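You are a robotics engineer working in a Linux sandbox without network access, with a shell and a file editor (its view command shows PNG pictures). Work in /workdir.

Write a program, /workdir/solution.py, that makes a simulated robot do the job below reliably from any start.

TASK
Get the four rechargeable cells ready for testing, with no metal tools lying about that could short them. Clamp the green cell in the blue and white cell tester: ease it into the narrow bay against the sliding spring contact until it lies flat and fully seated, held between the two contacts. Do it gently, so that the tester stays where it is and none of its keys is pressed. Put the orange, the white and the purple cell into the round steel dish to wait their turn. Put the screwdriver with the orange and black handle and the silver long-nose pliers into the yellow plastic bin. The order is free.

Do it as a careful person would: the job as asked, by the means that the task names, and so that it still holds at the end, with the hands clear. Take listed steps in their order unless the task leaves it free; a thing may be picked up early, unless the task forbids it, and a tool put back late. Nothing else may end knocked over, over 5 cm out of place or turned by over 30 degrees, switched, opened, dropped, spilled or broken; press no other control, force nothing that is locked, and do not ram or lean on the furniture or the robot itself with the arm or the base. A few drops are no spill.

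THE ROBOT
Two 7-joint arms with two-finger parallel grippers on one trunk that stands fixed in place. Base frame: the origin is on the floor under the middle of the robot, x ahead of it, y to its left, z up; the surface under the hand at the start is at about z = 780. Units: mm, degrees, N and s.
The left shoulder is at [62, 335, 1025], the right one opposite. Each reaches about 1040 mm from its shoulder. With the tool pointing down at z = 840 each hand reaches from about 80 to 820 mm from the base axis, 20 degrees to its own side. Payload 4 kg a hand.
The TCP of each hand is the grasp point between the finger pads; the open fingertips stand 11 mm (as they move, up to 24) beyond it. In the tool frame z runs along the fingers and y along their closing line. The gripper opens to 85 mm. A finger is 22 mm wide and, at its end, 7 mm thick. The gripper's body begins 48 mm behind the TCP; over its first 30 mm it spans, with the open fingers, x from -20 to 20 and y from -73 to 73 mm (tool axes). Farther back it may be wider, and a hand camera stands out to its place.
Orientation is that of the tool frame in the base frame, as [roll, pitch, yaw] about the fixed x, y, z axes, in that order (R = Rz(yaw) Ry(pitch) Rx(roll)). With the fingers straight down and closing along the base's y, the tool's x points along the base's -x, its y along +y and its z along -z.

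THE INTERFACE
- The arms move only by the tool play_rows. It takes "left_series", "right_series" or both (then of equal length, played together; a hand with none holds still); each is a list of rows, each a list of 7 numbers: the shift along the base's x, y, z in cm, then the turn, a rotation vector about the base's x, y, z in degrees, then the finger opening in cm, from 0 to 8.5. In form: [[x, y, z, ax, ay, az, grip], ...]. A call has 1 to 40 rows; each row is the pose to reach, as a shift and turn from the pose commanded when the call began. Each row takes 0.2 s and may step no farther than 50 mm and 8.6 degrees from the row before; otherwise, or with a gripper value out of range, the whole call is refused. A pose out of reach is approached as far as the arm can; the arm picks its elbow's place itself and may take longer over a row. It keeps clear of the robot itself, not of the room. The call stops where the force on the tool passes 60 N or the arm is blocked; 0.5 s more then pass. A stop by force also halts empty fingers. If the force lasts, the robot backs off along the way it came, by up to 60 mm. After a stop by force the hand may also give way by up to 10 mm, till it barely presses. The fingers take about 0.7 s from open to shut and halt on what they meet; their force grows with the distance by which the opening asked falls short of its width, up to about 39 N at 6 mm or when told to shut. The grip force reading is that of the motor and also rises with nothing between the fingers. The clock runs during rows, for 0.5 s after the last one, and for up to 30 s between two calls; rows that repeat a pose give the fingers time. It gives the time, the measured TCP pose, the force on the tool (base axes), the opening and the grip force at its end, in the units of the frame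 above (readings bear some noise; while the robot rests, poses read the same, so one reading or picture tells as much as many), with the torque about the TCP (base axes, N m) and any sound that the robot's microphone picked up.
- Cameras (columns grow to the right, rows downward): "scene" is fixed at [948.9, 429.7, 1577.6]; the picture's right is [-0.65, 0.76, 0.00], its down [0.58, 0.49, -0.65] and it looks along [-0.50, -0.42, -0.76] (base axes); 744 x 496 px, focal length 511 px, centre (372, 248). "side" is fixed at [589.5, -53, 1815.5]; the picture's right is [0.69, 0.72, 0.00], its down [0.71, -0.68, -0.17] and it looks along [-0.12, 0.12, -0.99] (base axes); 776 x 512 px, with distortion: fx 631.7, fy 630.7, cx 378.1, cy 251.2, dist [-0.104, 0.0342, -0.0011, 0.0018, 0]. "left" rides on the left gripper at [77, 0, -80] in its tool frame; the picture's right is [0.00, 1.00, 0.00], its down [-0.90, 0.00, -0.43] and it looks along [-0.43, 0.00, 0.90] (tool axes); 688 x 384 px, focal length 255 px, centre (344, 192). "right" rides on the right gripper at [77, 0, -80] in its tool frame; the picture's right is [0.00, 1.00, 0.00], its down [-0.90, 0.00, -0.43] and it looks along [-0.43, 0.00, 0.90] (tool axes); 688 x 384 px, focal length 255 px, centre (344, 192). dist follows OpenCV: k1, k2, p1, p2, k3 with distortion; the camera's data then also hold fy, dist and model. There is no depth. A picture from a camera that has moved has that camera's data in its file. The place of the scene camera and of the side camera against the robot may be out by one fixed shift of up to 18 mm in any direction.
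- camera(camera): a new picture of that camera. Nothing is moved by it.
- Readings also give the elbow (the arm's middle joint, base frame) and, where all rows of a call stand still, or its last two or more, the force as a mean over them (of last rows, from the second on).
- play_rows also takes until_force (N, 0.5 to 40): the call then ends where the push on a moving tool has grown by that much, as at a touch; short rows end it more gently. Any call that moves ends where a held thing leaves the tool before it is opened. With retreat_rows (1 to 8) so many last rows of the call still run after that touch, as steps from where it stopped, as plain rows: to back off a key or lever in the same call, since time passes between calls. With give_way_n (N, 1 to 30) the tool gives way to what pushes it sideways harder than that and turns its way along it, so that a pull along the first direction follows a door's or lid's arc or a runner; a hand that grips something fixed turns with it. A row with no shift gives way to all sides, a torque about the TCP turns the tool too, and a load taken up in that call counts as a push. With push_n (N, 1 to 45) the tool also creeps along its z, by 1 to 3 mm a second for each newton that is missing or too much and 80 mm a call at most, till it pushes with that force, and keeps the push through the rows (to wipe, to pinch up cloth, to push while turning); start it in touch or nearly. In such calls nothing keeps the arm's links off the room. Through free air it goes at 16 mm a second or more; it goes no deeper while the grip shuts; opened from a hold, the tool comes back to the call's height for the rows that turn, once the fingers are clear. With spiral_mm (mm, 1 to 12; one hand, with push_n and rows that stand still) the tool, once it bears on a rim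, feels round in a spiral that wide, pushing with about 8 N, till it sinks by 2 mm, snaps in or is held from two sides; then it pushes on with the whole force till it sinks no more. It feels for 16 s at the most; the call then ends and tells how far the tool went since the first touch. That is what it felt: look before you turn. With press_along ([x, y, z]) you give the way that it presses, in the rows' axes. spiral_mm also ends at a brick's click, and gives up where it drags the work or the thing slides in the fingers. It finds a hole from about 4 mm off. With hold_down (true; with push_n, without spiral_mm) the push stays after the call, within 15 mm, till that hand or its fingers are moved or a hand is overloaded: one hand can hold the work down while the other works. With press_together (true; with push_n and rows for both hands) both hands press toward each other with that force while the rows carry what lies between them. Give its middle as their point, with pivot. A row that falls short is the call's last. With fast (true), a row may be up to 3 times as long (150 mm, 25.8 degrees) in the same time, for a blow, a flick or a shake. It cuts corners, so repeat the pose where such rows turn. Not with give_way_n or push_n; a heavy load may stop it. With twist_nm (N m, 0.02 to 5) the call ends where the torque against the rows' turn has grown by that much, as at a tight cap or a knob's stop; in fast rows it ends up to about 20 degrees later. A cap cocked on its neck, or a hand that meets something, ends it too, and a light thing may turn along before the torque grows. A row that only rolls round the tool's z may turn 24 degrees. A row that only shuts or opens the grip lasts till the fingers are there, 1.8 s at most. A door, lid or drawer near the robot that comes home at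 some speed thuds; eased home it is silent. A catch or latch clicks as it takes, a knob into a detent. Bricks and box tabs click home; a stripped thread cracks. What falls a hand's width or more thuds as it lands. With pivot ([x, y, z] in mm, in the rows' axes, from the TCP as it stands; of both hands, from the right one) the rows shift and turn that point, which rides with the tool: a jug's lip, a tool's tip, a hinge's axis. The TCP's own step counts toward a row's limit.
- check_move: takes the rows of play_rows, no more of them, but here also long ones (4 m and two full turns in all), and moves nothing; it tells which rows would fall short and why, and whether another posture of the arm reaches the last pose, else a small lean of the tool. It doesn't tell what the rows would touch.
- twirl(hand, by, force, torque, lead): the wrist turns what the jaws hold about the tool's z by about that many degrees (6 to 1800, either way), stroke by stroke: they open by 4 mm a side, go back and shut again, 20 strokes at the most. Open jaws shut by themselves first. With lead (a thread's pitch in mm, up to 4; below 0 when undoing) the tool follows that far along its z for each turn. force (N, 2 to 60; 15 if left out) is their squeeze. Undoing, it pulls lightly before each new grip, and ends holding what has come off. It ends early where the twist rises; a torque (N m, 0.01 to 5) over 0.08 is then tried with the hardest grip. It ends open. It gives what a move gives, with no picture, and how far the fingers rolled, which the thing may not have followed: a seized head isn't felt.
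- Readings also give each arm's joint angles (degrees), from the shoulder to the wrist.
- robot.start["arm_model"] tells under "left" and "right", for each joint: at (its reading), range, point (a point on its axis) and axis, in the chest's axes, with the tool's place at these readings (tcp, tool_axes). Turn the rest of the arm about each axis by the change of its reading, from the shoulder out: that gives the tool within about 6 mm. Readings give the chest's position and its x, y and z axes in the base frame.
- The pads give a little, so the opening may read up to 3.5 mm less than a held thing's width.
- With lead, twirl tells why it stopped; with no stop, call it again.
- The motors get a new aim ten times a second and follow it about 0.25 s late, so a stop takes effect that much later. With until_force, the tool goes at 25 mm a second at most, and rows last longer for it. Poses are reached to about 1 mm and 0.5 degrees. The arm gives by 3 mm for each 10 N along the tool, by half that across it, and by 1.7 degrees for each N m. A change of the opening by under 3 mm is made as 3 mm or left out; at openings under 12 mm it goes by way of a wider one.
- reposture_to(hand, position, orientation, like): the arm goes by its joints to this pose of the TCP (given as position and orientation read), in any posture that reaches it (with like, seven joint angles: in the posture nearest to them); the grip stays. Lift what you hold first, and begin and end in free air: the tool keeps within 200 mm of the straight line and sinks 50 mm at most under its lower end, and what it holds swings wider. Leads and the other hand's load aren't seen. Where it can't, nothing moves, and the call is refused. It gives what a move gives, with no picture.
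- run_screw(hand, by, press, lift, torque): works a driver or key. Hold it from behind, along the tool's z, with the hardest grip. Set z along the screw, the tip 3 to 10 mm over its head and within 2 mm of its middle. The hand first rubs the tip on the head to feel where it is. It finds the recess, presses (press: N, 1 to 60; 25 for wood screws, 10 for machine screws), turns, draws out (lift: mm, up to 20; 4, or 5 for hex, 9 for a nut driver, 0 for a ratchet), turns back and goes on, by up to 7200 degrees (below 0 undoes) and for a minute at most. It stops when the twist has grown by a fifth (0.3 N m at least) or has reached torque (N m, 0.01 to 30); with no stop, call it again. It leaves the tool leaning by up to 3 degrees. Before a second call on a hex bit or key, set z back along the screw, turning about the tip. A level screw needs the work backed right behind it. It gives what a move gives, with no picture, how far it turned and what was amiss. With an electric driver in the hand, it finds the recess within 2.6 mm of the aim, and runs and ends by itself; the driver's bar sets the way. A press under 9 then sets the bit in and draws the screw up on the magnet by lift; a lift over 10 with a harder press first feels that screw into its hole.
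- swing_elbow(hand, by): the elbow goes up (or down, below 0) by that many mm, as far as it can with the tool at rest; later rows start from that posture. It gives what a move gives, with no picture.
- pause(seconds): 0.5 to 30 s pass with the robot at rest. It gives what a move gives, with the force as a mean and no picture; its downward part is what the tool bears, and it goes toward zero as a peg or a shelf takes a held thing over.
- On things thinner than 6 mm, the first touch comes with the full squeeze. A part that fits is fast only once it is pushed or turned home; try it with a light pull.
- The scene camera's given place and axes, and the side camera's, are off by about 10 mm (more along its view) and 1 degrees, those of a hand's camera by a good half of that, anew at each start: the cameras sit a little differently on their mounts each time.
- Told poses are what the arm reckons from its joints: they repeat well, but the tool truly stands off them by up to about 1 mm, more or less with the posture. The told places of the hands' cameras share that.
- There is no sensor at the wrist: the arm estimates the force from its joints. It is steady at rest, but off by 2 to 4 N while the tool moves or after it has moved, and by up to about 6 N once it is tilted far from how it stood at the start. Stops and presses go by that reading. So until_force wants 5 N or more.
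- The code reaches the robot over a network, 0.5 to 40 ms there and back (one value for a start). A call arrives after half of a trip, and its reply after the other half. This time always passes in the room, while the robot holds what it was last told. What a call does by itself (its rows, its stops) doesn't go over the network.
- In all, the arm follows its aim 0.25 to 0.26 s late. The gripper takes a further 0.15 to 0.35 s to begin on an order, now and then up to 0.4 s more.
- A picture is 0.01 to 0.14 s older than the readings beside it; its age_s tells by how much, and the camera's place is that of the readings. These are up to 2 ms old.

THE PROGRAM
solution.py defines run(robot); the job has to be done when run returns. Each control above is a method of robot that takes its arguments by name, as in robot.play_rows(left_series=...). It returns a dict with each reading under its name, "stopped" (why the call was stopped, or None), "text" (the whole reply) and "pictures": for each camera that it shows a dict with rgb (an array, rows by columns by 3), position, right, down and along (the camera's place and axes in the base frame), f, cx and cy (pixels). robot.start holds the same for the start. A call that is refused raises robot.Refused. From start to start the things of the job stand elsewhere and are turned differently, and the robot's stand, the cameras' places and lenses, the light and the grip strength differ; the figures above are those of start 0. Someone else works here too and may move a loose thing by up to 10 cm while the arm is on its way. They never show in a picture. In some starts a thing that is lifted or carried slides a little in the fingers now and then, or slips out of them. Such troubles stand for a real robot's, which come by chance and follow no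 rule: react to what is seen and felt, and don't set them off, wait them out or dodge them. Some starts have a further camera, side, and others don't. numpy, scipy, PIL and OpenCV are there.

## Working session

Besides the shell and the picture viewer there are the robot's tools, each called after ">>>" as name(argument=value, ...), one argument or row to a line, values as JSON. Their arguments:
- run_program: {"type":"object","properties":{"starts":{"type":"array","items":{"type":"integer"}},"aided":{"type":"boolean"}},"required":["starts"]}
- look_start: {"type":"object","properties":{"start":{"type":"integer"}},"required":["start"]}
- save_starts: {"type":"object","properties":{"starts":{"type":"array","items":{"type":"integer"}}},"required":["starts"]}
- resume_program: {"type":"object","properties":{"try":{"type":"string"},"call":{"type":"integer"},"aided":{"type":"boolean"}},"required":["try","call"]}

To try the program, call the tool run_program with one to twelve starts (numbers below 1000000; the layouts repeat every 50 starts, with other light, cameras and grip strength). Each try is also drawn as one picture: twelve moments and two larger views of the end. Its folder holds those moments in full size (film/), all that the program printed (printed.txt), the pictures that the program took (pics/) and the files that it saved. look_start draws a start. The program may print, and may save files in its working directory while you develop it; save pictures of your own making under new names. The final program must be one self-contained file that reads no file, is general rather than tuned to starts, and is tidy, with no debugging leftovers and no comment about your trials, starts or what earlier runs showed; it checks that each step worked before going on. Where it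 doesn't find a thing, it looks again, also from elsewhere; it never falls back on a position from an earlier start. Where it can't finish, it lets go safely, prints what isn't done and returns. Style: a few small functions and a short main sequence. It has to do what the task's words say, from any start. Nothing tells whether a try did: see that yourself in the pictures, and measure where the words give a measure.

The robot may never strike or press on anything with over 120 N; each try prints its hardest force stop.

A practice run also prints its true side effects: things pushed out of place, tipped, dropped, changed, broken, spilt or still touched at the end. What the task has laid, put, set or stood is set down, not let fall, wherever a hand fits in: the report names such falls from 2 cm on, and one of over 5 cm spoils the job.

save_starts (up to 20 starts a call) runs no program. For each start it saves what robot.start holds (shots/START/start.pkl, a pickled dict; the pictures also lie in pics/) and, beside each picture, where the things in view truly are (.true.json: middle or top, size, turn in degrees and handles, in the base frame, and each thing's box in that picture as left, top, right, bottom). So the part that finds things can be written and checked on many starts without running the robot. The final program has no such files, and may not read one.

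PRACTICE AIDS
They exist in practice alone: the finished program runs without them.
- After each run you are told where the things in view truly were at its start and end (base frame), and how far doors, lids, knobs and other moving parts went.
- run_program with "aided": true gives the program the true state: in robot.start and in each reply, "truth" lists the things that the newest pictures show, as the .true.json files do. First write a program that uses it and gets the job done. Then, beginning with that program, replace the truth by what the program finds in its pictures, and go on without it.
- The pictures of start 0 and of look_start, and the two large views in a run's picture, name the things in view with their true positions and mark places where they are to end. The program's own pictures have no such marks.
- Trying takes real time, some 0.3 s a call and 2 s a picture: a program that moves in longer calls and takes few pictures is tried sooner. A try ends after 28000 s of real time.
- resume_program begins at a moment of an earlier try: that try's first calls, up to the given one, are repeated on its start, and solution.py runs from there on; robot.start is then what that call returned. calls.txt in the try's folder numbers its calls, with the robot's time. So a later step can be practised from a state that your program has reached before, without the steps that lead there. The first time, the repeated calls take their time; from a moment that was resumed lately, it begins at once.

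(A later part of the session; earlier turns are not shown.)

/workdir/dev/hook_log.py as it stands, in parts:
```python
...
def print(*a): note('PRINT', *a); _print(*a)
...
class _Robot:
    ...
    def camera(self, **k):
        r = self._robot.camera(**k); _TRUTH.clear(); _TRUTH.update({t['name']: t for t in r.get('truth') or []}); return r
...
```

>>> run_program(
  starts=[49,47,36],
  aided=true,
)

```text
start 49: the program ran to its end; ended at 670 s after 290 calls; force stops 0; side effects: none; picture: runs/045_start49/film.png
truly, at the start (base frame, mm): green rechargeable cell middle [339.0, -31.0, 787.0], turned -41.0 degrees; cell tester bay top [464.0, -207.0, 798.0], turned -78.0 degrees; orange rechargeable cell middle [369.0, -145.0, 787.0], turned -25.0 degrees; steel parts dish middle [627.0, 143.0, 801.0], turned -178.0 degrees; white rechargeable cell middle [650.0, -150.0, 787.0], turned -90.0 degrees; purple rechargeable cell middle [459.0, -117.0, 787.0], turned 97.0 degrees; cross screwdriver middle [521.0, -49.0, 795.0], turned 174.0 degrees; hardware bin middle [385.0, 115.0, 842.0], turned -90.0 degrees; long-nose pliers middle [747.0, -44.0, 783.0], turned -78.0 degrees; inlet wire middle [364.0, -343.0, 817.0]; mains fan rotor middle [323.0, -303.0, 800.0], turned to -0.0 degrees (shut 0.0, open 360.0); earth wire middle [375.0, -333.0, 806.0]; tester off button middle [458.0, -229.0, 800.0], slid to -0.0 (shut 0.0, open 2.0); shielding bag with spare parts middle [406.0, -229.0, 786.0], turned -90.0 degrees; tester zero button middle [470.0, -226.0, 800.0], slid to -0.0 (shut 0.0, open 2.0); brown live wire middle [362.0, -346.0, 806.0]
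truly, at the end (base frame, mm): green rechargeable cell middle [466.0, -206.0, 805.0], turned 102.0 degrees; cell tester bay top [465.0, -206.0, 798.0], turned -78.0 degrees; orange rechargeable cell middle [661.0, 155.0, 801.0], turned -39.0 degrees; steel parts dish middle [627.0, 143.0, 801.0], turned -178.0 degrees; white rechargeable cell middle [631.0, 111.0, 801.0], turned -160.0 degrees; purple rechargeable cell middle [613.0, 178.0, 801.0], turned -20.0 degrees; cross screwdriver middle [375.0, 59.0, 792.0], turned -4.0 degrees; hardware bin middle [385.0, 115.0, 842.0], turned -90.0 degrees; long-nose pliers middle [360.0, 107.0, 787.0], turned -132.0 degrees; black link wire middle [320.0, -556.0, 846.0]; red link wire middle [328.0, -560.0, 849.0]; red link wire middle [331.0, -549.0, 846.0]; black link wire middle [334.0, -561.0, 839.0]; yellow control board middle [273.0, -550.0, 815.0], turned -90.0 degrees; sensor wire middle [397.0, -482.0, 835.0]; fan wire middle [366.0, -580.0, 839.0]
truly, parts that move: mains fan rotor turns from 0 (shut) to 360 (open) degrees: -0 at the start, -0 to -0 on the way, -0 at the end; tester off button slides from 0 (shut) to 2 (open) mm: -0 at the start, -0 to -0 on the way, -0 at the end; tester zero button slides from 0 (shut) to 2 (open) mm: -0 at the start, -0 to -0 on the way, -0 at the end; pliers handle turns from 0 (shut) to 28 (open) degrees: -0 at the start, -0 to 0.1 on the way, -0 at the end; tester hold button slides from 0 (shut) to 2 (open) mm: -0 at the start, -0 to -0 on the way, -0 at the end; tester test button slides from 0 (shut) to 2 (open) mm: -0 at the start, -0 to -0 on the way, -0 at the end; tester on button slides from 0 (shut) to 2 (open) mm: -0 at the start, -0 to -0 on the way, -0 at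 the end; tester spring contact slides from 0 (shut) to 4 (open) mm: -0 at the start, -0 to 0.5 on the way, 0.5 at the end
green cell: it needs a truer grip, taken from the bench

start 47: the program ran to its end; ended at 532 s after 233 calls; force stops 0; side effects: none; picture: runs/045_start47/film.png
truly, at the start (base frame, mm): green rechargeable cell middle [308.0, -2.0, 787.0], turned -12.0 degrees; cell tester bay top [414.0, -157.0, 798.0], turned -78.0 degrees; orange rechargeable cell middle [272.0, -76.0, 787.0], turned 54.0 degrees; steel parts dish middle [570.0, 160.0, 801.0], turned -90.0 degrees; white rechargeable cell middle [595.0, -114.0, 787.0], turned -170.0 degrees; purple rechargeable cell middle [370.0, -60.0, 787.0], turned -90.0 degrees; cross screwdriver middle [530.0, 50.0, 795.0], turned -4.0 degrees; hardware bin middle [335.0, 165.0, 842.0], turned -90.0 degrees; long-nose pliers middle [729.0, 154.0, 783.0], turned -4.0 degrees; tester spring contact middle [390.0, -162.0, 804.0], slid to -0.0 (shut 0.0, open 4.0); tester zero button middle [420.0, -176.0, 800.0], slid to -0.0 (shut 0.0, open 2.0); tester off button middle [408.0, -179.0, 800.0], slid to -0.0 (shut 0.0, open 2.0); tester hold button middle [432.0, -175.0, 800.0], slid to -0.0 (shut 0.0, open 2.0); tester test button middle [445.0, -173.0, 800.0], slid to -0.0 (shut 0.0, open 2.0); tester on button middle [459.0, -171.0, 800.0], slid to -0.0 (shut 0.0, open 2.0); blue and white cell tester middle [455.0, -160.0, 795.0], turned -90.0 degrees
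truly, at the end (base frame, mm): green rechargeable cell middle [416.0, -156.0, 805.0], turned -79.0 degrees; cell tester bay top [415.0, -156.0, 798.0], turned -79.0 degrees; orange rechargeable cell middle [584.0, 186.0, 801.0], turned -8.0 degrees; steel parts dish middle [570.0, 160.0, 801.0], turned -90.0 degrees; white rechargeable cell middle [539.0, 133.0, 801.0], turned -108.0 degrees; purple rechargeable cell middle [600.0, 134.0, 801.0], turned 93.0 degrees; cross screwdriver middle [329.0, 203.0, 800.0], turned 20.0 degrees; hardware bin middle [335.0, 165.0, 842.0], turned -90.0 degrees; long-nose pliers middle [355.0, 171.0, 787.0], turned 67.0 degrees; red link wire middle [278.0, -510.0, 849.0]; black link wire middle [270.0, -506.0, 846.0]; red link wire middle [281.0, -499.0, 846.0]; black link wire middle [284.0, -511.0, 839.0]; fan wire middle [316.0, -530.0, 839.0]; sensor wire middle [347.0, -432.0, 835.0]; red meter wire middle [325.0, -536.0, 835.0]
truly, parts that move: tester spring contact slides from 0 (shut) to 4 (open) mm: -0 at the start, -0 to 0.8 on the way, 0.5 at the end; tester zero button slides from 0 (shut) to 2 (open) mm: -0 at the start, -0 to -0 on the way, -0 at the end; tester off button slides from 0 (shut) to 2 (open) mm: -0 at the start, -0 to -0 on the way, -0 at the end; tester hold button slides from 0 (shut) to 2 (open) mm: -0 at the start, -0 to -0 on the way, -0 at the end; tester test button slides from 0 (shut) to 2 (open) mm: -0 at the start, -0 to -0 on the way, -0 at the end; tester on button slides from 0 (shut) to 2 (open) mm: -0 at the start, -0 to -0 on the way, -0 at the end; pliers handle turns from 0 (shut) to 28 (open) degrees: -0 at the start, -0 to -0 on the way, -0 at the end; alcohol spray trigger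 turns from 0 (shut) to 20 (open) degrees: -0 at the start, -0 to -0 on the way, -0 at the end

start 36: the program ran to its end; ended at 574 s after 243 calls; force stops 0; side effects: none; picture: runs/045_start36/film.png
truly, at the start (base frame, mm): green rechargeable cell middle [333.0, -28.0, 787.0], turned -49.0 degrees; cell tester bay top [464.0, -157.0, 798.0], turned -78.0 degrees; orange rechargeable cell middle [342.0, -90.0, 787.0], turned -77.0 degrees; steel parts dish middle [595.0, 154.0, 801.0], turned 87.0 degrees; white rechargeable cell middle [664.0, -101.0, 787.0], turned -73.0 degrees; purple rechargeable cell middle [453.0, -53.0, 787.0], turned -76.0 degrees; cross screwdriver middle [580.0, 10.0, 795.0], turned -10.0 degrees; hardware bin middle [363.0, 145.0, 842.0], turned 97.0 degrees; long-nose pliers middle [751.0, 55.0, 783.0], turned 19.0 degrees; inlet wire middle [364.0, -293.0, 817.0]; earth wire middle [375.0, -283.0, 806.0]; tester off button middle [458.0, -179.0, 800.0], slid to -0.0 (shut 0.0, open 2.0); tester zero button middle [470.0, -176.0, 800.0], slid to -0.0 (shut 0.0, open 2.0); tester hold button middle [482.0, -175.0, 800.0], slid to -0.0 (shut 0.0, open 2.0); tester test button middle [495.0, -173.0, 800.0], slid to -0.0 (shut 0.0, open 2.0); mains fan rotor middle [323.0, -253.0, 800.0], turned to -0.0 degrees (shut 0.0, open 360.0)
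truly, at the end (base frame, mm): green rechargeable cell middle [465.0, -156.0, 805.0], turned -78.0 degrees; cell tester bay top [465.0, -157.0, 798.0], turned -78.0 degrees; orange rechargeable cell middle [595.0, 184.0, 801.0], turned -167.0 degrees; steel parts dish middle [595.0, 154.0, 801.0], turned 87.0 degrees; white rechargeable cell middle [569.0, 132.0, 801.0], turned -87.0 degrees; purple rechargeable cell middle [626.0, 149.0, 801.0], turned -67.0 degrees; cross screwdriver middle [366.0, 202.0, 792.0], turned -177.0 degrees; hardware bin middle [363.0, 145.0, 842.0], turned 97.0 degrees; long-nose pliers middle [386.0, 149.0, 787.0], turned 64.0 degrees; red link wire middle [328.0, -510.0, 849.0]; black link wire middle [320.0, -506.0, 846.0]; red link wire middle [331.0, -499.0, 846.0]; black link wire middle [334.0, -511.0, 839.0]; yellow control board middle [273.0, -500.0, 815.0], turned -90.0 degrees; fan wire middle [366.0, -530.0, 839.0]; sensor wire middle [397.0, -432.0, 835.0]
truly, parts that move: tester off button slides from 0 (shut) to 2 (open) mm: -0 at the start, -0 to -0 on the way, -0 at the end; tester zero button slides from 0 (shut) to 2 (open) mm: -0 at the start, -0 to -0 on the way, -0 at the end; tester hold button slides from 0 (shut) to 2 (open) mm: -0 at the start, -0 to -0 on the way, -0 at the end; tester test button slides from 0 (shut) to 2 (open) mm: -0 at the start, -0 to -0 on the way, -0 at the end; mains fan rotor turns from 0 (shut) to 360 (open) degrees: -0 at the start, -0 to -0 on the way, -0 at the end; pliers handle turns from 0 (shut) to 28 (open) degrees: -0 at the start, -0 to -0 on the way, -0 at the end; tester on button slides from 0 (shut) to 2 (open) mm: -0 at the start, -0 to -0 on the way, -0 at the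 end; tester spring contact slides from 0 (shut) to 4 (open) mm: -0 at the start, -0 to 0.5 on the way, 0.5 at the end
```

```bash
cd /workdir; for s in 49 47 36; do echo == $s; sed -n '/JOB green/,$p' runs/045_start$s/log.txt | grep -E "seat|FIT|SPOT (tester|green)|PRINT|GRASP right|pick_up/set_grip" | grep -v LOOK | grep -v -E "swing|rise" | cut -c1-170 | sed 's/ right [a-z_/]*\/\([a-z_]*\/[a-z_]*\) / \1 /; s/j7.*//' | head -42; done
```

```text
== 49
    GRASP right 7.0 [ 4.3  0.  27. ] [-0. 12. -0.] 14
   416.9 move/follow [335.4 -33.7 989.9] gap 29.4 F [-0.7  0.  -0.4] 
    SPOT tester 0.91 [ 464.2 -206.2  780. ] 11.6 err [0.3 0.8 0. ] 0.1  
    SPOT green cell 0.94 [338.3 -31.3 780. ] -131.4 err [-0.7  0.4  0. ] -0.4  
    SPOT tester 0.89 [ 461.3 -207.6  780. ] 12.3 err [-2.8 -0.1  0. ] 0.8  
    SPOT green cell 0.96 [338.  -31.5 780. ] -131.4 err [-1.   0.4  0. ] -0.4  
   428.8 move/follow [334.8 -34.6 806.8] gap 14.3 F [-1.1  0.5  1.6] 
    FIT gauge [0. 0. 0.] 0.79
    FIT gauge [ 0.27  0.89 -1.56] 0.85
    FIT gauge [0. 0. 0.] 0.81
    FIT gauge [ 0.72  0.9  -1.51] 0.89
    SPOT tester 0.98 [ 464.1 -206.7  780. ] 11.9 err [0.2 0.2 0. ] 0.4  
    FIT gauge [0. 0. 0.] 0.79
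    FIT gauge [ 0.86  0.79 -2.  ] 0.92
    SPOT tester 0.98 [ 463.6 -206.4  780. ] 11.9 err [-0.3  0.7  0. ] 0.4  
   441.4 move/follow [ 461.6 -206.6  858.7] gap 14.3 F [0.1 0.2 0.4] 
   443.0 move/follow [ 462.4 -207.3  832.5] gap 14.3 F [-0.2  1.3  0.7] 
   444.7 move/follow [ 466.6 -205.4  833. ] gap 14.3 F [-1.  -0.4  0.3] 
   446.0 move/follow [ 466.1 -205.7  830.2] gap 14.3 F [-0.6  0.5  2.9] 
   447.1 move/follow [ 464.6 -206.   830. ] gap 14.3 F [0.1 0.9 1.1] 
   448.6 move/follow [ 461.3 -206.8  829.8] gap 14.3 F [-0.1 -0.2  1.3] 
   449.3 move/follow [ 460.5 -207.3  830.3] gap 14.3 F [-0.3 -0.6 -1.2] 
   452.2 move/follow [ 460.9 -207.4  855.5] gap 22.0 F [-0.3 -0.4 -1.6] 
   454.8 move/follow [ 470.1 -205.1  848.3] gap 0.0 F [-0.2  0.4  0. ] 
   456.9 move/follow [ 471.  -204.7  841.7] gap 0.0 F [-3.  -0.4 19.3] 
   457.8 move/follow [ 470.3 -205.   848. ] gap 0.0 F [-0.9 -0.2 -0.5] 
   458.5 move/follow [ 456.7 -208.4  848.9] gap 0.0 F [ 1.6 -0.2  0.3] 
   460.6 move/follow [ 458.1 -207.6  845.1] gap 0.0 F [-4.7 -1.2 26.8] 
   461.6 move/follow [ 456.8 -208.3  848.4] gap 0.0 F [-1.   0.2  0.3] 
    SPOT tester 0.89 [ 465.  -205.8  780. ] 11.4 err [1.2 1.  0. ] 0.9  
    FIT seat [-0.3 -0.3  5.8  1.2 13.5] 0.90
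    GRASP right 8.0 [ 0.   0.  27.5] [  0.   0. 180.] 14
   502.9 move/follow [ 469.6 -205.3  989.9] gap 30.1 F [-0.4 -0.3  0.2] 
    SPOT tester 0.93 [ 464.1 -205.9  780. ] 11.5 err [0.3 1.1 0. ] 1.0  
    SPOT green cell 0.83 [ 463.2 -206.8  804.1] 13.1 err [-2.  -0.6  1.1] 4.1  
    SPOT tester 0.94 [ 463.9 -205.9  780. ] 11.5 err [0.1 1.1 0. ] 1.0  
    SPOT green cell 0.90 [ 460.9 -206.8  804.6] 13.3 err [-4.1 -0.1  1.6] 4.3  
   512.9 move/follow [ 467.2 -205.4  830.8] gap 13.6 F [-1.   0.8  2. ] 
    FIT gauge [0. 0. 0.] 0.65
    FIT gauge [-3.7  1.3  2.1] 0.92
PRINT green cell: it needs a truer grip, taken from the bench
    GRASP right 6.8 [ 1.8  2.5 27.6] [-7.  5. -0.] 14
== 47
    GRASP right 7.4 [-2.5 -0.  27.3] [  0.   7. 180.] 14
   407.7 move/follow [308.1  -5.2 989.7] gap 30.0 F [-0.5  0.1 -1.8] 
    SPOT tester 0.93 [ 414.7 -156.4  780. ] 11.8 err [0.8 0.4 0. ] 0.3  
    SPOT green cell 0.98 [308.1  -2.9 780. ] 78.2 err [-0.9 -0.2  0. ] 0.2  
    SPOT tester 0.94 [ 415.4 -156.3  780. ] 11.5 err [1.5 0.4 0. ] 0.0  
    SPOT green cell 0.96 [307.9  -3.6 780. ] 78.4 err [-1.5 -0.2  0. ] 0.4  
   418.8 move/follow [307.5  -6.2 807.4] gap 14.4 F [ 2.2  0.8 -0.1] 
    FIT gauge [0. 0. 0.] 0.94
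    FIT gauge [ 0.03 -0.31 -0.24] 0.95
    FIT gauge [0. 0. 0.] 0.73
    FIT gauge [-3.4  0.8  3.6] 0.93
    SPOT tester 0.96 [ 414.2 -157.   780. ] 11.9 err [0.2 0.  0. ] 0.4  
    FIT gauge [0. 0. 0.] 0.75
    FIT gauge [-2.8  0.6  2.6] 0.90
    SPOT tester 0.96 [ 414.1 -156.8  780. ] 12.0 err [0.1 0.2 0. ] 0.5  
   433.2 move/follow [ 413.6 -157.   857.8] gap 14.4 F [-0.2  1.2 -0.6] 
   434.7 move/follow [ 413.7 -157.   831.8] gap 14.4 F [-1.1  0.5 -1. ] 
   436.4 move/follow [ 419.3 -156.   832. ] gap 14.4 F [-1.3  0.7 -2.4] 
   437.8 move/follow [ 417.8 -155.9  832.6] gap 14.4 F [-1.3  0.2  4.3] 
   438.9 move/follow [ 416.9 -156.1  829.4] gap 14.4 F [-1.3  0.7 -0.9] 
   440.4 move/follow [ 412.8 -157.2  829.3] gap 14.4 F [-0.2  0.8 -0.5] 
   441.1 move/follow [ 412.5 -157.3  829.7] gap 14.4 F [-0.6  0.8 -1.4] 
   444.3 move/follow [ 413.  -156.7  855.3] gap 22.8 F [-0.5  1.3 -0.6] 
   446.8 move/follow [ 420.8 -155.5  848.6] gap 0.0 F [-0.8  0.  -0.6] 
   448.9 move/follow [ 421.3 -155.3  835.7] gap 0.0 F [-1.5  0.   3.7] 
   449.8 move/follow [ 421.1 -155.6  848.8] gap 0.0 F [-1.   0.5 -2.2] 
   450.5 move/follow [ 407.4 -158.6  848.4] gap 0.0 F [-0.2  1.6 -0.7] 
   452.6 move/follow [ 407.2 -158.4  835.4] gap 0.0 F [-1.6  0.   6.1] 
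   453.5 move/follow [ 407.  -158.3  848.4] gap 0.0 F [-0.5  0.9 -1. ] 
    SPOT tester 0.98 [ 416.2 -155.7  780. ] 11.6 err [1.2 0.1 0. ] 1.1  
    FIT seat [-0.76 -0.59 -0.26  0.88  1.42] 0.90
== 36
    GRASP right 8.0 [ 0.   0.  27.5] [  0.  -0. 180.] 14
   451.9 move/follow [331.7 -28.6 990.1] gap 29.9 F [ 0.9 -0.2 -2.9] 
    SPOT tester 0.92 [ 463.  -155.7  780. ] 11.6 err [-0.7  1.5  0. ] 0.1  
    SPOT green cell 0.97 [331.5 -27.3 780. ] 41.1 err [-0.7  1.5  0. ] 0.1  
    SPOT tester 0.80 [ 460.  -157.1  780. ] 12.2 err [-3.9  0.7  0. ] 0.7  
    SPOT green cell 0.95 [331.6 -27.  780. ] 40.9 err [-0.4  1.6  0. ] -0.1  
   462.5 move/follow [331.3 -27.  807.5] gap 13.9 F [ 0.7  0.7 -2.5] 
    FIT gauge [0. 0. 0.] 0.64
    FIT gauge [-0.7 -0.4  3.4] 0.77
    FIT gauge [0. 0. 0.] 0.60
    FIT gauge [-1.2 -0.8  4.4] 0.83
    SPOT tester 0.95 [ 463.5 -155.3  780. ] 11.9 err [-0.2  1.7  0. ] 0.4  
    FIT gauge [0. 0. 0.] 0.61
    FIT gauge [-1.3 -0.6  4.6] 0.82
    SPOT tester 0.94 [ 463.1 -155.1  780. ] 11.8 err [-0.5  2.   0. ] 0.3  
   475.4 move/follow [ 465.8 -154.6  858.2] gap 13.9 F [ 1.8  2.1 -1.1] 
   476.9 move/follow [ 466.  -154.5  831.9] gap 13.9 F [ 1.2  0.9 -3. ] 
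   478.6 move/follow [ 469.6 -153.8  832.3] gap 13.9 F [ 0.3  0.5 -2.3] 
   479.9 move/follow [ 469.1 -153.9  832.5] gap 13.9 F [-0.6 -1.6  4. ] 
   481.0 move/follow [ 468.3 -154.1  828.8] gap 13.9 F [ 1.6 -0.6 -2.5] 
   482.5 move/follow [ 464.2 -154.9  828.7] gap 13.9 F [ 2.5 -0.4 -0.6] 
   483.2 move/follow [ 464.  -155.   829.2] gap 13.9 F [ 2.  -0.4 -1.4] 
   486.0 move/follow [ 464.9 -154.9  855.2] gap 22.1 F [ 0.8  0.2 -3. ] 
   488.4 move/follow [ 470.1 -153.7  848.4] gap 0.0 F [ 0.1 -0.2 -2.7] 
   490.6 move/follow [ 470.  -153.3  835. ] gap 0.0 F [-0.4  0.4  4. ] 
   491.5 move/follow [ 469.7 -153.7  848.2] gap 0.0 F [ 2.3 -0.2 -2.4] 
   492.2 move/follow [ 456.4 -156.8  847.9] gap 0.0 F [ 1.8 -0.7 -2.5] 
   494.3 move/follow [ 456.  -156.1  835.2] gap 0.0 F [0.3 0.6 1.8] 
   495.2 move/follow [ 455.9 -156.2  848.8] gap 0.0 F [ 0.4 -1.  -2.9] 
    SPOT tester 0.97 [ 465.  -155.2  780. ] 11.5 err [0.3 1.7 0. ] 0.0  
    FIT seat [-0.36 -0.14 -0.11 -1.02  1.74] 0.72
```

```bash
cd /workdir; cat > solution.py <<'EOF'
def run(robot):
    s = robot.start
    print(s['time_s'], s['right_position'], s['right_orientation'], s['right_finger_gap'], s['right_force'])
    for cam in ('right', 'scene'):
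        r = robot.camera(camera=cam)
        for t in r.get('truth') or []:
            if t['name'] in ('cell tester bay', 'green rechargeable cell', 'tester spring contact'):
                print(cam, {k: v for k, v in t.items() if k in ('name', 'top', 'centre', 'yaw', 'tilt', 'now')})
EOF
```

```text
(no output)
```

>>> resume_program(
  try="044_start49",
  call=190,
  aided=true,
)

```text
start 49: the program ran to its end; ended at 441 s after 2 calls; force stops 0; side effects: cell tester is still touched; green cell is still touched; picture: runs/046_start49/film.png
truly, at the start (base frame, mm): green rechargeable cell middle [339.0, -31.0, 787.0], turned -41.0 degrees; cell tester bay top [464.0, -207.0, 798.0], turned -78.0 degrees; orange rechargeable cell middle [369.0, -145.0, 787.0], turned -25.0 degrees; steel parts dish middle [627.0, 143.0, 801.0], turned -178.0 degrees; white rechargeable cell middle [650.0, -150.0, 787.0], turned -90.0 degrees; purple rechargeable cell middle [459.0, -117.0, 787.0], turned 97.0 degrees; cross screwdriver middle [521.0, -49.0, 795.0], turned 174.0 degrees; hardware bin middle [385.0, 115.0, 842.0], turned -90.0 degrees; long-nose pliers middle [747.0, -44.0, 783.0], turned -78.0 degrees; inlet wire middle [364.0, -343.0, 817.0]; mains fan rotor middle [323.0, -303.0, 800.0], turned to -0.0 degrees (shut 0.0, open 360.0); earth wire middle [375.0, -333.0, 806.0]; tester off button middle [458.0, -229.0, 800.0], slid to -0.0 (shut 0.0, open 2.0); shielding bag with spare parts middle [406.0, -229.0, 786.0], turned -90.0 degrees; tester zero button middle [470.0, -226.0, 800.0], slid to -0.0 (shut 0.0, open 2.0); brown live wire middle [362.0, -346.0, 806.0]
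truly, at the end (base frame, mm): green rechargeable cell middle [466.0, -207.0, 811.0], turned -79.0 degrees; cell tester bay top [467.0, -206.0, 798.0], turned -79.0 degrees; orange rechargeable cell middle [643.0, 161.0, 801.0], turned 1.0 degrees; steel parts dish middle [627.0, 143.0, 801.0], turned -178.0 degrees; white rechargeable cell middle [625.0, 108.0, 801.0], turned -60.0 degrees; purple rechargeable cell middle [617.0, 179.0, 801.0], turned 161.0 degrees; cross screwdriver middle [375.0, 59.0, 792.0], turned -4.0 degrees; hardware bin middle [385.0, 115.0, 842.0], turned -90.0 degrees; long-nose pliers middle [361.0, 107.0, 787.0], turned -131.0 degrees; tester off button middle [461.0, -228.0, 800.0], slid to -0.0 (shut 0.0, open 2.0); tester zero button middle [473.0, -225.0, 800.0], slid to -0.0 (shut 0.0, open 2.0); tester hold button middle [486.0, -224.0, 800.0], slid to -0.0 (shut 0.0, open 2.0); tester test button middle [498.0, -222.0, 800.0], slid to -0.0 (shut 0.0, open 2.0); tester on button middle [513.0, -220.0, 800.0], slid to -0.0 (shut 0.0, open 2.0); blue and white cell tester middle [509.0, -209.0, 795.0], turned -90.0 degrees; grey trimmer knob middle [454.0, -259.0, 783.0], turned -90.0 degrees
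truly, parts that move: mains fan rotor turns from 0 (shut) to 360 (open) degrees: -0 at the start, -0 to -0 on the way, -0 at the end; tester off button slides from 0 (shut) to 2 (open) mm: -0 at the start, -0 to -0 on the way, -0 at the end; tester zero button slides from 0 (shut) to 2 (open) mm: -0 at the start, -0 to -0 on the way, -0 at the end; pliers handle turns from 0 (shut) to 28 (open) degrees: -0 at the start, -0 to -0 on the way, -0 at the end; tester hold button slides from 0 (shut) to 2 (open) mm: -0 at the start, -0 to -0 on the way, -0 at the end; tester test button slides from 0 (shut) to 2 (open) mm: -0 at the start, -0 to -0 on the way, -0 at the end; tester on button slides from 0 (shut) to 2 (open) mm: -0 at the start, -0 to -0 on the way, -0 at the end; alcohol spray trigger turns from 0 (shut) to 20 (open) degrees: -0 at the start, -0 to -0 on the way, -0 at the end
440.9 [461.8, -207.4, 829.9] [-180.0, -9.2, 11.9] 14.3 [0.2, 1.1, 2.6]
right {'name': 'green rechargeable cell', 'centre': [466.0, -207.0, 811.0], 'yaw': -79.0, 'tilt': 13}
right {'name': 'cell tester bay', 'top': [468.0, -206.0, 798.0], 'yaw': -79.0}
scene {'name': 'green rechargeable cell', 'centre': [466.0, -207.0, 811.0], 'yaw': -79.0, 'tilt': 13}
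scene {'name': 'cell tester bay', 'top': [467.0, -206.0, 798.0], 'yaw': -79.0}
```

```bash
cd /workdir; cp dev/final_candidate.py solution.py; for f in 1 2 3 4; do echo "#### $f"; head -c 1800 dev/hook_exp$f.py; done; ls runs | sed 's/_start.*//' | uniq -c | tr '\n' ' '; ls *.md *.txt 2>/dev/null
```

```text
#### 1

# ======== grip experiment
import random
def run(robot):
    robot = _Robot(robot)
    left, right = arms = Arm(robot, 'left'), Arm(robot, 'right')
    left.other, right.other = right, left
    tub = Thing('bin', bin_shape()); pl = Thing('pliers', pliers_shape(0), home=tub); sd = Thing('screwdriver', screwdriver_shape(), home=tub)
    arm = left
    def T(name):
        t = true_xyzyaw(name, _TRUTH); return t and frame(t[0], t[1], 780, t[3])
    def snap(): robot.camera(camera='scene'); return _TRUTH.get('long-nose pliers')
    try:
        snap(); sd.pose, tub.pose, pl.pose = T('screwdriver'), T('bin'), T('pliers')
        g = plan_grasp(arm, sd, [tub]); arm.travel(arm.above(sd.pose @ g.tool)); arm.set_grip(48); arm.lower(sd.pose @ g.tool); arm.load, arm.grasp = sd, g; arm.set_grip(0); arm.rise()
        p = plan_placing(arm, sd, g, [tub]); arm.travel(arm.above(tub.pose @ p.tool)); arm.lower(tub.pose @ p.tool); arm.release(); arm.rise()
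        HOME = frame(540, -5, 780, 170)
        def tool(x, y, yaw, w, tip, pitch=0, roll=0):
            t = frame(x, y, 3.5, yaw, pitch, roll) @ DOWN @ frame(z=-fingertip(w))
            return frame(z=tip - lowest(t[None], (w, w + SPREAD))[0]) @ t
        GR = {'pivot': (-3, 0, 0, 17), 'h57': (-57, 22.6, -22, 7), 'h76': (-76, 28, -8, 7), 'both': (-82, 0, 0, 61)}
        def trial(kind, tip, off, pitch, roll, soft, quiet=False):
            P = T('pliers'); x, y, yaw, w = GR[kind]
            t = frame(y=off) @ tool(x, y, yaw, w, tip, pitch, roll)
            if apart(arm.aim, P @ t) > 150 or abs((heading(arm.aim @ DOWN) - heading(P @ t @ DOWN) + 180) % 360 - 180) > 60: arm.travel(arm.above(P @ t))
            arm.move(arm.above(P @ t, 15), grip=w + SPREAD + (8 if kind == 'both' else 0), settle=1); arm.lower(P @ t); z0 = arm.pose[2, #### 2

# ======== seating experiment
def run(robot):
    robot = _Robot(robot)
    left, right = arms = Arm(robot, 'left'), Arm(robot, 'right')
    left.other, right.other = right, left
    tester = Thing('tester', tester_shape()); cell = Thing('green cell', cell_shape('green'), home=tester); arm = right
    def tr(n): return _TRUTH.get(n)
    def cellpose():
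        t = tr('green rechargeable cell'); c = t['centre']; return frame(c[0], c[1], c[2] - 7, t['yaw'] + 90 + 180 * (t['tilt'] > 90))
    def goto(p, **k):
        if abs((heading(arm.aim @ DOWN) - heading(p @ DOWN) + 180) % 360 - 180) > 100: arm.travel(arm.above(p))
        arm.move(p, **k)
    def near(P, bite):
        ts = [frame(0, 0, 7, y) @ DOWN @ frame(z=bite - fingertip(14)) for y in (0, 180)]
        return min(ts, key=lambda t: abs((heading(P @ t @ DOWN) - 191 + 180) % 360 - 180))
    try:
        calibrate(right, tester)
        arm.travel(frame(330, -100, 990, 191) @ DOWN); robot.camera(camera='scene')
        T0 = tester.pose; SPOT = T0 @ frame(75, 95, 0); flipped = 0
        for method, off, pol, *rest in TRIALS:
            P = cellpose(); inbay = P[2, 3] > 790; t = near(P, (1.3 if P[2, 3] < 800 else 3) if inbay else 4)
            goto(arm.above(P @ t, 45), grip=28, settle=2); arm.lower(P @ t); arm.set_grip(0); arm.move(arm.above(arm.aim, 45), step=15)
            if arm.gap < 10: _print('lost'); arm.set_grip(30); robot.camera(camera='scene'); continue
            Pn = P @ frame(yaw=0 if t[0, 0] < 0 else 180); now = 0 if abs((heading(P) - heading(arm.aim @ DOWN)) % 360 - 180) < 90 else 1
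            t0 = frame(0, 0, 7, 180) @ DOWN @ frame(z=(1.3 if inbay else 4) - fingertip(14))
            S = SPOT @ frame(yaw=0 if now == pol else 90); goto(arm.above(S @ t0, 70)); arm.move(frame(z=1) @ S @ t0, step=15)#### 3

def run(robot):
    robot = _Robot(robot)
    left, right = arms = Arm(robot, 'left'), Arm(robot, 'right')
    left.other, right.other = right, left; left.parked = True; arm = right
    T = frame(400.3, -204.3, 780, 11.1)
    for yaw in (90, 270, 0):
        arm.travel(T @ frame(z=75, yaw=yaw, pitch=-10) @ DOWN); arm.look()
        _print(_TRUTH.get('tester spring contact'), _TRUTH.get('green rechargeable cell'))
#### 4

# ======== seat recovery experiment
_OFF = [[-5, 7, -9, 0], [6, -4, 12, 0], [-7, 4.5, -12, 0]][int(_tm.time()) % 3]
_approach0 = approach
def approach(arm, *a):
    _approach0(arm, *a); off = _OFF.pop(0) if _OFF else 0; t = arm.grasp.tool; arm.true_tool = t
    _print('attempt with offset', off); arm.grasp = arm.grasp._replace(tool=frame(x=off * np.sign(t[0, 0])) @ t)
_transfer1 = transfer
def transfer(arms, thing, *a):
    if thing.name != 'green cell': thing.done = True; return
    _transfer1(arms, thing, *a)
def recheck(*a): pass
_cs0 = check_seat
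def check_seat(arm, cell, things):
    _cs0(arm, cell, things); _print('  seat', cell.done, _TRUTH.get('green rechargeable cell', {}).get('centre'), _TRUTH.get('cell tester bay', {}).get('top'))
      1 003       1 004       1 005       1 006       1 007       1 008       1 009       2 010      12 011       3 012       1 013       1 014       1 015       8 016       1 017       1 018       1 019       1 020       8 021       4 022       8 023       8 024       1 025       8 026       8 027       1 028       8 029       1 030       1 031       1 032       1 033       1 034       1 035       8 036       1 037       1 038       1 039       8 040       8 041       6 042       5 043       4 044       3 045       1 046 
```

```bash
cd /workdir; tail -c +1750 dev/hook_exp2.py; for r in runs/0{0,1,2,3}*; do if grep -q "seating experiment" $r/solution.py 2>/dev/null; then echo $r; grep -h "^TRIALS" $r/solution.py | cut -c1-200; cut -c1-170 $r/printed.txt | head -24; fi; done
```

```text
 @ t0, 70)); arm.move(frame(z=1) @ S @ t0, step=15); arm.set_grip(26); arm.move(arm.above(arm.aim, 45), step=15)
            S = SPOT @ frame(yaw=0 if now == pol else -90); t = frame(0, 0, 7, 180) @ DOWN @ frame(z=4 - fingertip(14))
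            arm.travel(arm.above(S @ t)); arm.set_grip(30); arm.move(arm.above(S @ t, 50)); cell.pose = S; spot(cell, [arm.look()], []); S = cell.pose; t = near(S, 4)
            arm.move(arm.above(S @ t, 15)); arm.lower(S @ t); arm.set_grip(0); arm.load, arm.grasp = cell, Grasp(0, t, 14); arm.move(arm.above(arm.aim, 70), step=15)
            def target(along, height, tilt):
                tool = arm.grasp.tool
                return (frame(along, 0, 18 + height, pitch=tilt) @ frame(yaw=0 if tool[0, 0] > 0 else 180) @ frame(z=-7) @ tool)
            way = [(a + off, h + rest[0], p + rest[1]) for a, h, p in METHODS[method]]
            arm.travel(arm.above(tester.pose @ target(*way[0]))); arm.move(arm.above(tester.pose @ target(*way[0]), 40)); v = arm.look(); spot(tester, [v], []); Tb = tester.pose; g = (inverse(t) @ arm.grasp.tool)[0, 3]
            arm.move(tester.pose @ target(way[0][0], 40, way[0][2])); arm.lower(tester.pose @ target(*way[0])); F = []
            for w in way[1:]: arm.move(tester.pose @ target(*w), step=0.8); F.append(round(arm.reply['right_force'][2]))
            arm.release(); arm.move(arm.above(arm.aim, 25), step=10); robot.camera(camera='right'); c1 = tr('green rechargeable cell')
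            press(arm, cell); v = arm.look(); spot(tester, [v], []); c = tr('green rechargeable cell'); s = tr('tester spring contact'); d = inverse(Tb) @ tester.pose
            _print(method, 'off', off, rest, 'pol', pol, 'OK  ' if c['centre'][2] < 806.5 else 'FAIL', 'before', c1['centre'][2], c1['tilt'], 'after', c['centre'][2], c['tilt'], c['yaw'], 'spring', s and s['now'], 'F', F, 'tester', np.round(d[:2, 3], 1), round(float(heading(d)), 1), 'gauge', round(g, 1))
    except Exception: _print(_tb.format_exc())
    open('log.txt', 'w').write('\n'.join(_OUT) + '\n')
METHODS = {'B': [(-2, 14, 13), (3.5, 14, 13), (4.5, 11, 9), (5, 9.7, 3), (0.5, 9.7, 3)],
           'C': [(-2, 14, 13), (2.5, 14, 13), (5, 11, 9), (5.5, 9.7, 3), (0.5, 9.7, 3)]}
TRIALS = [(m, o, 0, dz, dp) for m in 'BC' for o, dz, dp in ((0, 0, 0), (-1.5, 0, 0), (1.5, 0, 0), (-3, 0, 0), (0, 0, -3), (0, 0, 3), (0, 1.5, 0), (0, -1, 0), (-1.5, 1, -2), (1.5, 1, -2))]
TRIALS += [(m, o, 1, 0, 0) for m in 'BC' for o in (-2, 0, 2)]
runs/017_start20
TRIALS = [(m, o, p) for p in (0, 1) for m, offs in (('t13', (0, -1, 1, -2)), ('flat', (0, -1, 1, -2, 2)), ('t7', (0, -1, 1, -2))) for o in offs]
t13 off 0 pol 0 OK   before 809.0 5 after 805.0 3 -78.0 spring None F [0, -2, 3] tester [0.9 0.5] 0.1 gauge -1.7
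t13 off -1 pol 0 FAIL before 810.0 20 after 810.0 20 -74.0 spring None F [2, 7, 6] tester [ 1.1 -0.3] -0.0 gauge -1.3
t13 off 1 pol 0 OK   before 809.0 14 after 805.0 14 -78.0 spring None F [-1, 0, 3] tester [ 1.7 -0.8] 0.4 gauge -1.0
t13 off -2 pol 0 FAIL before 810.0 21 after 810.0 21 -74.0 spring None F [2, 11, 10] tester [0.3 0.1] 0.0 gauge -1.3
flat off 0 pol 0 FAIL before 808.0 17 after 808.0 18 -80.0 spring None F [0, 7] tester [-0.9 -0.3] 0.1 gauge -1.4
flat off -1 pol 0 FAIL before 808.0 9 after 808.0 11 -79.0 spring None F [11, 8] tester [-1.9 -0.1] 0.4 gauge -1.8
flat off 1 pol 0 FAIL before 808.0 17 after 808.0 20 -81.0 spring None F [1, 8] tester [-0.8  0.2] 0.0 gauge -1.2
flat off -2 pol 0 FAIL before 810.0 20 after 810.0 20 -75.0 spring None F [10, 11] tester [-0.   0.2] -0.0 gauge -1.2
flat off 2 pol 0 FAIL before 808.0 17 after 808.0 18 -80.0 spring None F [0, 9] tester [ 0.2 -0.1] -0.1 gauge -1.7
t7 off 0 pol 0 OK   before 808.0 15 after 805.0 15 -78.0 spring None F [1, 1, 4] tester [ 0.5 -1.4] 0.6 gauge -1.6
t7 off -1 pol 0 OK   before 810.0 17 after 805.0 16 -78.0 spring None F [0, 8, 5] tester [-0.3 -0.5] 0.1 gauge -1.4
t7 off 1 pol 0 FAIL before 808.0 17 after 808.0 17 -79.0 spring None F [0, 9, 7] tester [ 0.5 -0.1] 0.1 gauge -1.5
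t7 off -2 pol 0 FAIL before 810.0 47 after 810.0 47 -64.0 spring None F [1, 10, 10] tester [-0.4  0. ] 0.1 gauge -2.8
t13 off 0 pol 1 OK   before 809.0 44 after 805.0 45 101.0 spring 0.5 F [-1, 1, 0] tester [1.1 0.2] 0.1 gauge 0.1
t13 off -1 pol 1 OK   before 808.0 46 after 805.0 45 101.0 spring 0.5 F [-2, -1, 0] tester [-0.2  0. ] 0.2 gauge -0.4
t13 off 1 pol 1 OK   before 809.0 44 after 805.0 45 101.0 spring 0.5 F [0, -1, 0] tester [ 2.4 -0.2] 0.2 gauge -0.9
t13 off -2 pol 1 OK   before 808.0 46 after 805.0 45 101.0 spring 0.5 F [-2, -2, -1] tester [-1.4 -0.3] 0.2 gauge -0.2
flat off 0 pol 1 OK   before 808.0 46 after 805.0 45 101.0 spring 0.5 F [0, 3] tester [0.1 0.6] 0.1 gauge 0.1
flat off -1 pol 1 OK   before 808.0 45 after 805.0 45 101.0 spring 0.5 F [1, 3] tester [-1.5 -0. ] 0.3 gauge 0.0
flat off 1 pol 1 FAIL before 813.0 46 after 810.0 46 114.0 spring 0.6 F [8, 10] tester [1.5 0.1] 0.0 gauge -0.4
flat off -2 pol 1 OK   before 809.0 34 after 805.0 33 103.0 spring 0.5 F [0, 8] tester [-1.   0.3] 0.1 gauge -0.3
flat off 2 pol 1 FAIL before 810.0 33 after 810.0 31 111.0 spring -0.0 F [5, 12] tester [0.6 0.1] -0.0 gauge -0.2
t7 off 0 pol 1 OK   before 808.0 45 after 805.0 45 102.0 spring 0.4 F [-1, -1, -1] tester [0.5 1.4] -0.3 gauge 0.2
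t7 off -1 pol 1 OK   before 808.0 44 after 805.0 45 102.0 spring 0.5 F [-1, 0, -2] tester [-0.2 -0.6] 0.4 gauge -0.4
runs/018_start20
TRIALS = [(m, o, p) for p in (0, 1) for m, offs in (('new', (0, -1, 1, -2, 2, -3)), ('far', (0, -1.5, 1.5, -3))) for o in offs]
lost
lost
lost
lost
lost
new off -3 pol 0 OK   before 808.0 152 after 805.0 153 -79.0 spring 0.5 F [-1, -1, 0, 0] tester [-2.8 -0. ] -0.2 gauge -0.8
far off 0 pol 0 OK   before 808.0 169 after 805.0 166 -79.0 spring 0.5 F [-1, -1, 1, 0] tester [0.5 0.6] -0.1 gauge 0.1
far off -1.5 pol 0 OK   before 808.0 166 after 805.0 165 -79.0 spring 0.5 F [0, 0, 0, -1] tester [-1.4  0.4] 0.1 gauge -0.5
far off 1.5 pol 0 OK   before 809.0 166 after 805.0 165 -79.0 spring 0.5 F [-2, -1, 0, 0] tester [2.9 0.5] 0.3 gauge 0.1
far off -3 pol 0 OK   before 809.0 178 after 805.0 178 -79.0 spring 0.5 F [-1, -2, 1, 2] tester [-2.  -0.3] 0.2 gauge -0.1
new off 0 pol 1 FAIL before 808.0 139 after 808.0 137 94.0 spring None F [0, 4, 3, 4] tester [1.8 0.2] -0.2 gauge -1.8
new off -1 pol 1 OK   before 808.0 135 after 805.0 135 100.0 spring None F [0, 0, -1, 2] tester [-1.1 -1.4] 0.7 gauge -1.5
new off 1 pol 1 OK   before 808.0 135 after 805.0 135 100.0 spring None F [-1, -1, 2, 2] tester [1.4 1.6] -0.5 gauge -1.7
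new off -2 pol 1 OK   before 809.0 136 after 805.0 135 100.0 spring None F [2, 10, 4, 6] tester [-1.3 -0.3] 0.0 gauge -1.7
new off 2 pol 1 OK   before 809.0 135 after 805.0 135 100.0 spring None F [1, 0, 2, 4] tester [2.9 0.6] -0.0 gauge -0.5
new off -3 pol 1 OK   before 813.0 134 after 805.0 135 100.0 spring None F [2, 8, 10, 9] tester [-0.9  0. ] 0.3 gauge -0.7
far off 0 pol 1 OK   before 809.0 135 after 805.0 135 100.0 spring None F [1, 0, 2, 3] tester [1.8 0.2] -0.0 gauge -1.0
far off -1.5 pol 1 OK   before 808.0 136 after 805.0 136 101.0 spring None F [1, 0, 4, 4] tester [-1.6 -1.4] 0.8 gauge -1.5
far off 1.5 pol 1 OK   before 809.0 134 after 805.0 135 101.0 spring None F [0, -2, 2, 4] tester [4.1 0.6] -0.2 gauge -1.0
far off -3 pol 1 OK   before 810.0 136 after 805.0 135 101.0 spring None F [2, 7, 1, 3] tester [-1.4  0.5] -0.2 gauge -0.6
runs/020_start14
TRIALS = [(m, o, 0, dz, dp) for m in 'BC' for o, dz, dp in ((0, 0, 0), (-1.5, 0, 0), (1.5, 0, 0), (-3, 0, 0), (0, 0, -3), (0, 0, 3), (0, 1.5, 0), (0, -1, 0), (-1.5, 1, -2), (1.5, 1, -2))]
TRIALS += [(m, o, 1, 0, 0) for m in 'BC' for o in (-2, 0, 2)]
B off 0 [0, 0] pol 0 OK   before 808.0 44 after 805.0 45 -78.0 spring None F [2, 0, 2, 1] tester [0.2 0.5] 0.1 gauge -2.0
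B off -1.5 [0, 0] pol 0 OK   before 809.0 46 after 805.0 46 -77.0 spring None F [0, 0, -1, 2] tester [-0.6 -1.5] 1.0 gauge -2.2
B off 1.5 [0, 0] pol 0 OK   before 808.0 45 after 805.0 45 -78.0 spring None F [-1, -1, -1, 2] tester [2.  1.7] -0.6 gauge -1.9
B off -3 [0, 0] pol 0 OK   before 808.0 45 after 805.0 46 -76.0 spring None F [-1, -1, 0, 1] tester [-2.7 -1.4] 1.4 gauge -2.2
B off 0 [0, -3] pol 0 OK   before 808.0 46 after 805.0 46 -75.0 spring None F [2, 0, 2, 2] tester [ 0.1 -1.5] 1.0 gauge -2.0
B off 0 [0, 3] pol 0 OK   before 807.0 43 after 805.0 44 -75.0 spring None F [0, 6, 1, 2] tester [ 0.9 -0.1] -0.3 gauge -2.1
B off 0 [1.5, 0] pol 0 OK   before 809.0 45 after 805.0 45 -75.0 spring None F [-1, 0, 0, -1] tester [0.4 0.4] 0.1 gauge -2.2
B off 0 [-1, 0] pol 0 OK   before 808.0 44 after 805.0 45 -76.0 spring None F [3, 2, 3, 3] tester [-0.2  3.5] -1.6 gauge -2.3
B off -1.5 [1, -2] pol 0 OK   before 809.0 45 after 805.0 45 -76.0 spring None F [0, -1, -3, -2] tester [-1.1  0.6] 0.3 gauge -1.6
B off 1.5 [1, -2] pol 0 OK   before 809.0 45 after 805.0 45 -76.0 spring None F [0, 1, -1, -1] tester [1.6 0.7] 0.3 gauge -0.8
C off 0 [0, 0] pol 0 OK   before 808.0 45 after 805.0 45 -74.0 spring None F [3, 2, 2, 2] tester [-0.3 -2.4] 1.5 gauge -0.9
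C off -1.5 [0, 0] pol 0 OK   before 808.0 45 after 805.0 45 -76.0 spring None F [2, 3, 3, 3] tester [-1.2  2.8] -1.5 gauge -1.1
C off 1.5 [0, 0] pol 0 OK   before 808.0 44 after 805.0 45 -78.0 spring None F [0, 2, 2, 3] tester [0.8 4.1] -1.9 gauge -1.2
C off -3 [0, 0] pol 0 OK   before 809.0 46 after 805.0 46 -77.0 spring None F [0, 1, 3, 2] tester [-1.9 -1.6] 1.2 gauge -2.1
C off 0 [0, -3] pol 0 OK   before 808.0 46 after 805.0 45 -75.0 spring None F [1, 0, 2, 2] tester [ 0.  -4.7] 1.8 gauge -1.1
lost
lost
C off 0 [-1, 0] pol 0 OK   before 808.0 106 after 805.0 105 106.0 spring None F [2, 2, 4, 2] tester [ 0.8 -1.6] 1.0 gauge -1.0
lost
lost
B off -2 [0, 0] pol 1 OK   before 808.0 118 after 805.0 118 -74.0 spring 0.5 F [0, -1, 0, -1] tester [-1.2 -0.6] 0.3 gauge -0.1
B off 0 [0, 0] pol 1 OK   before 808.0 105 after 805.0 105 -74.0 spring 0.5 F [0, 1, 1, 2] tester [ 0.6 -0.7] 0.1 gauge 0.1
B off 2 [0, 0] pol 1 OK   before 809.0 85 after 805.0 85 105.0 spring 0.5 F [0, 2, 2, 1] tester [3.4 1. ] -0.3 gauge -0.2
C off -2 [0, 0] pol 1 OK   before 808.0 71 after 806.0 72 112.0 spring 0.7 F [0, 3, 2, 2] tester [-1.5 -1.7] 1.1 gauge 0.2
```

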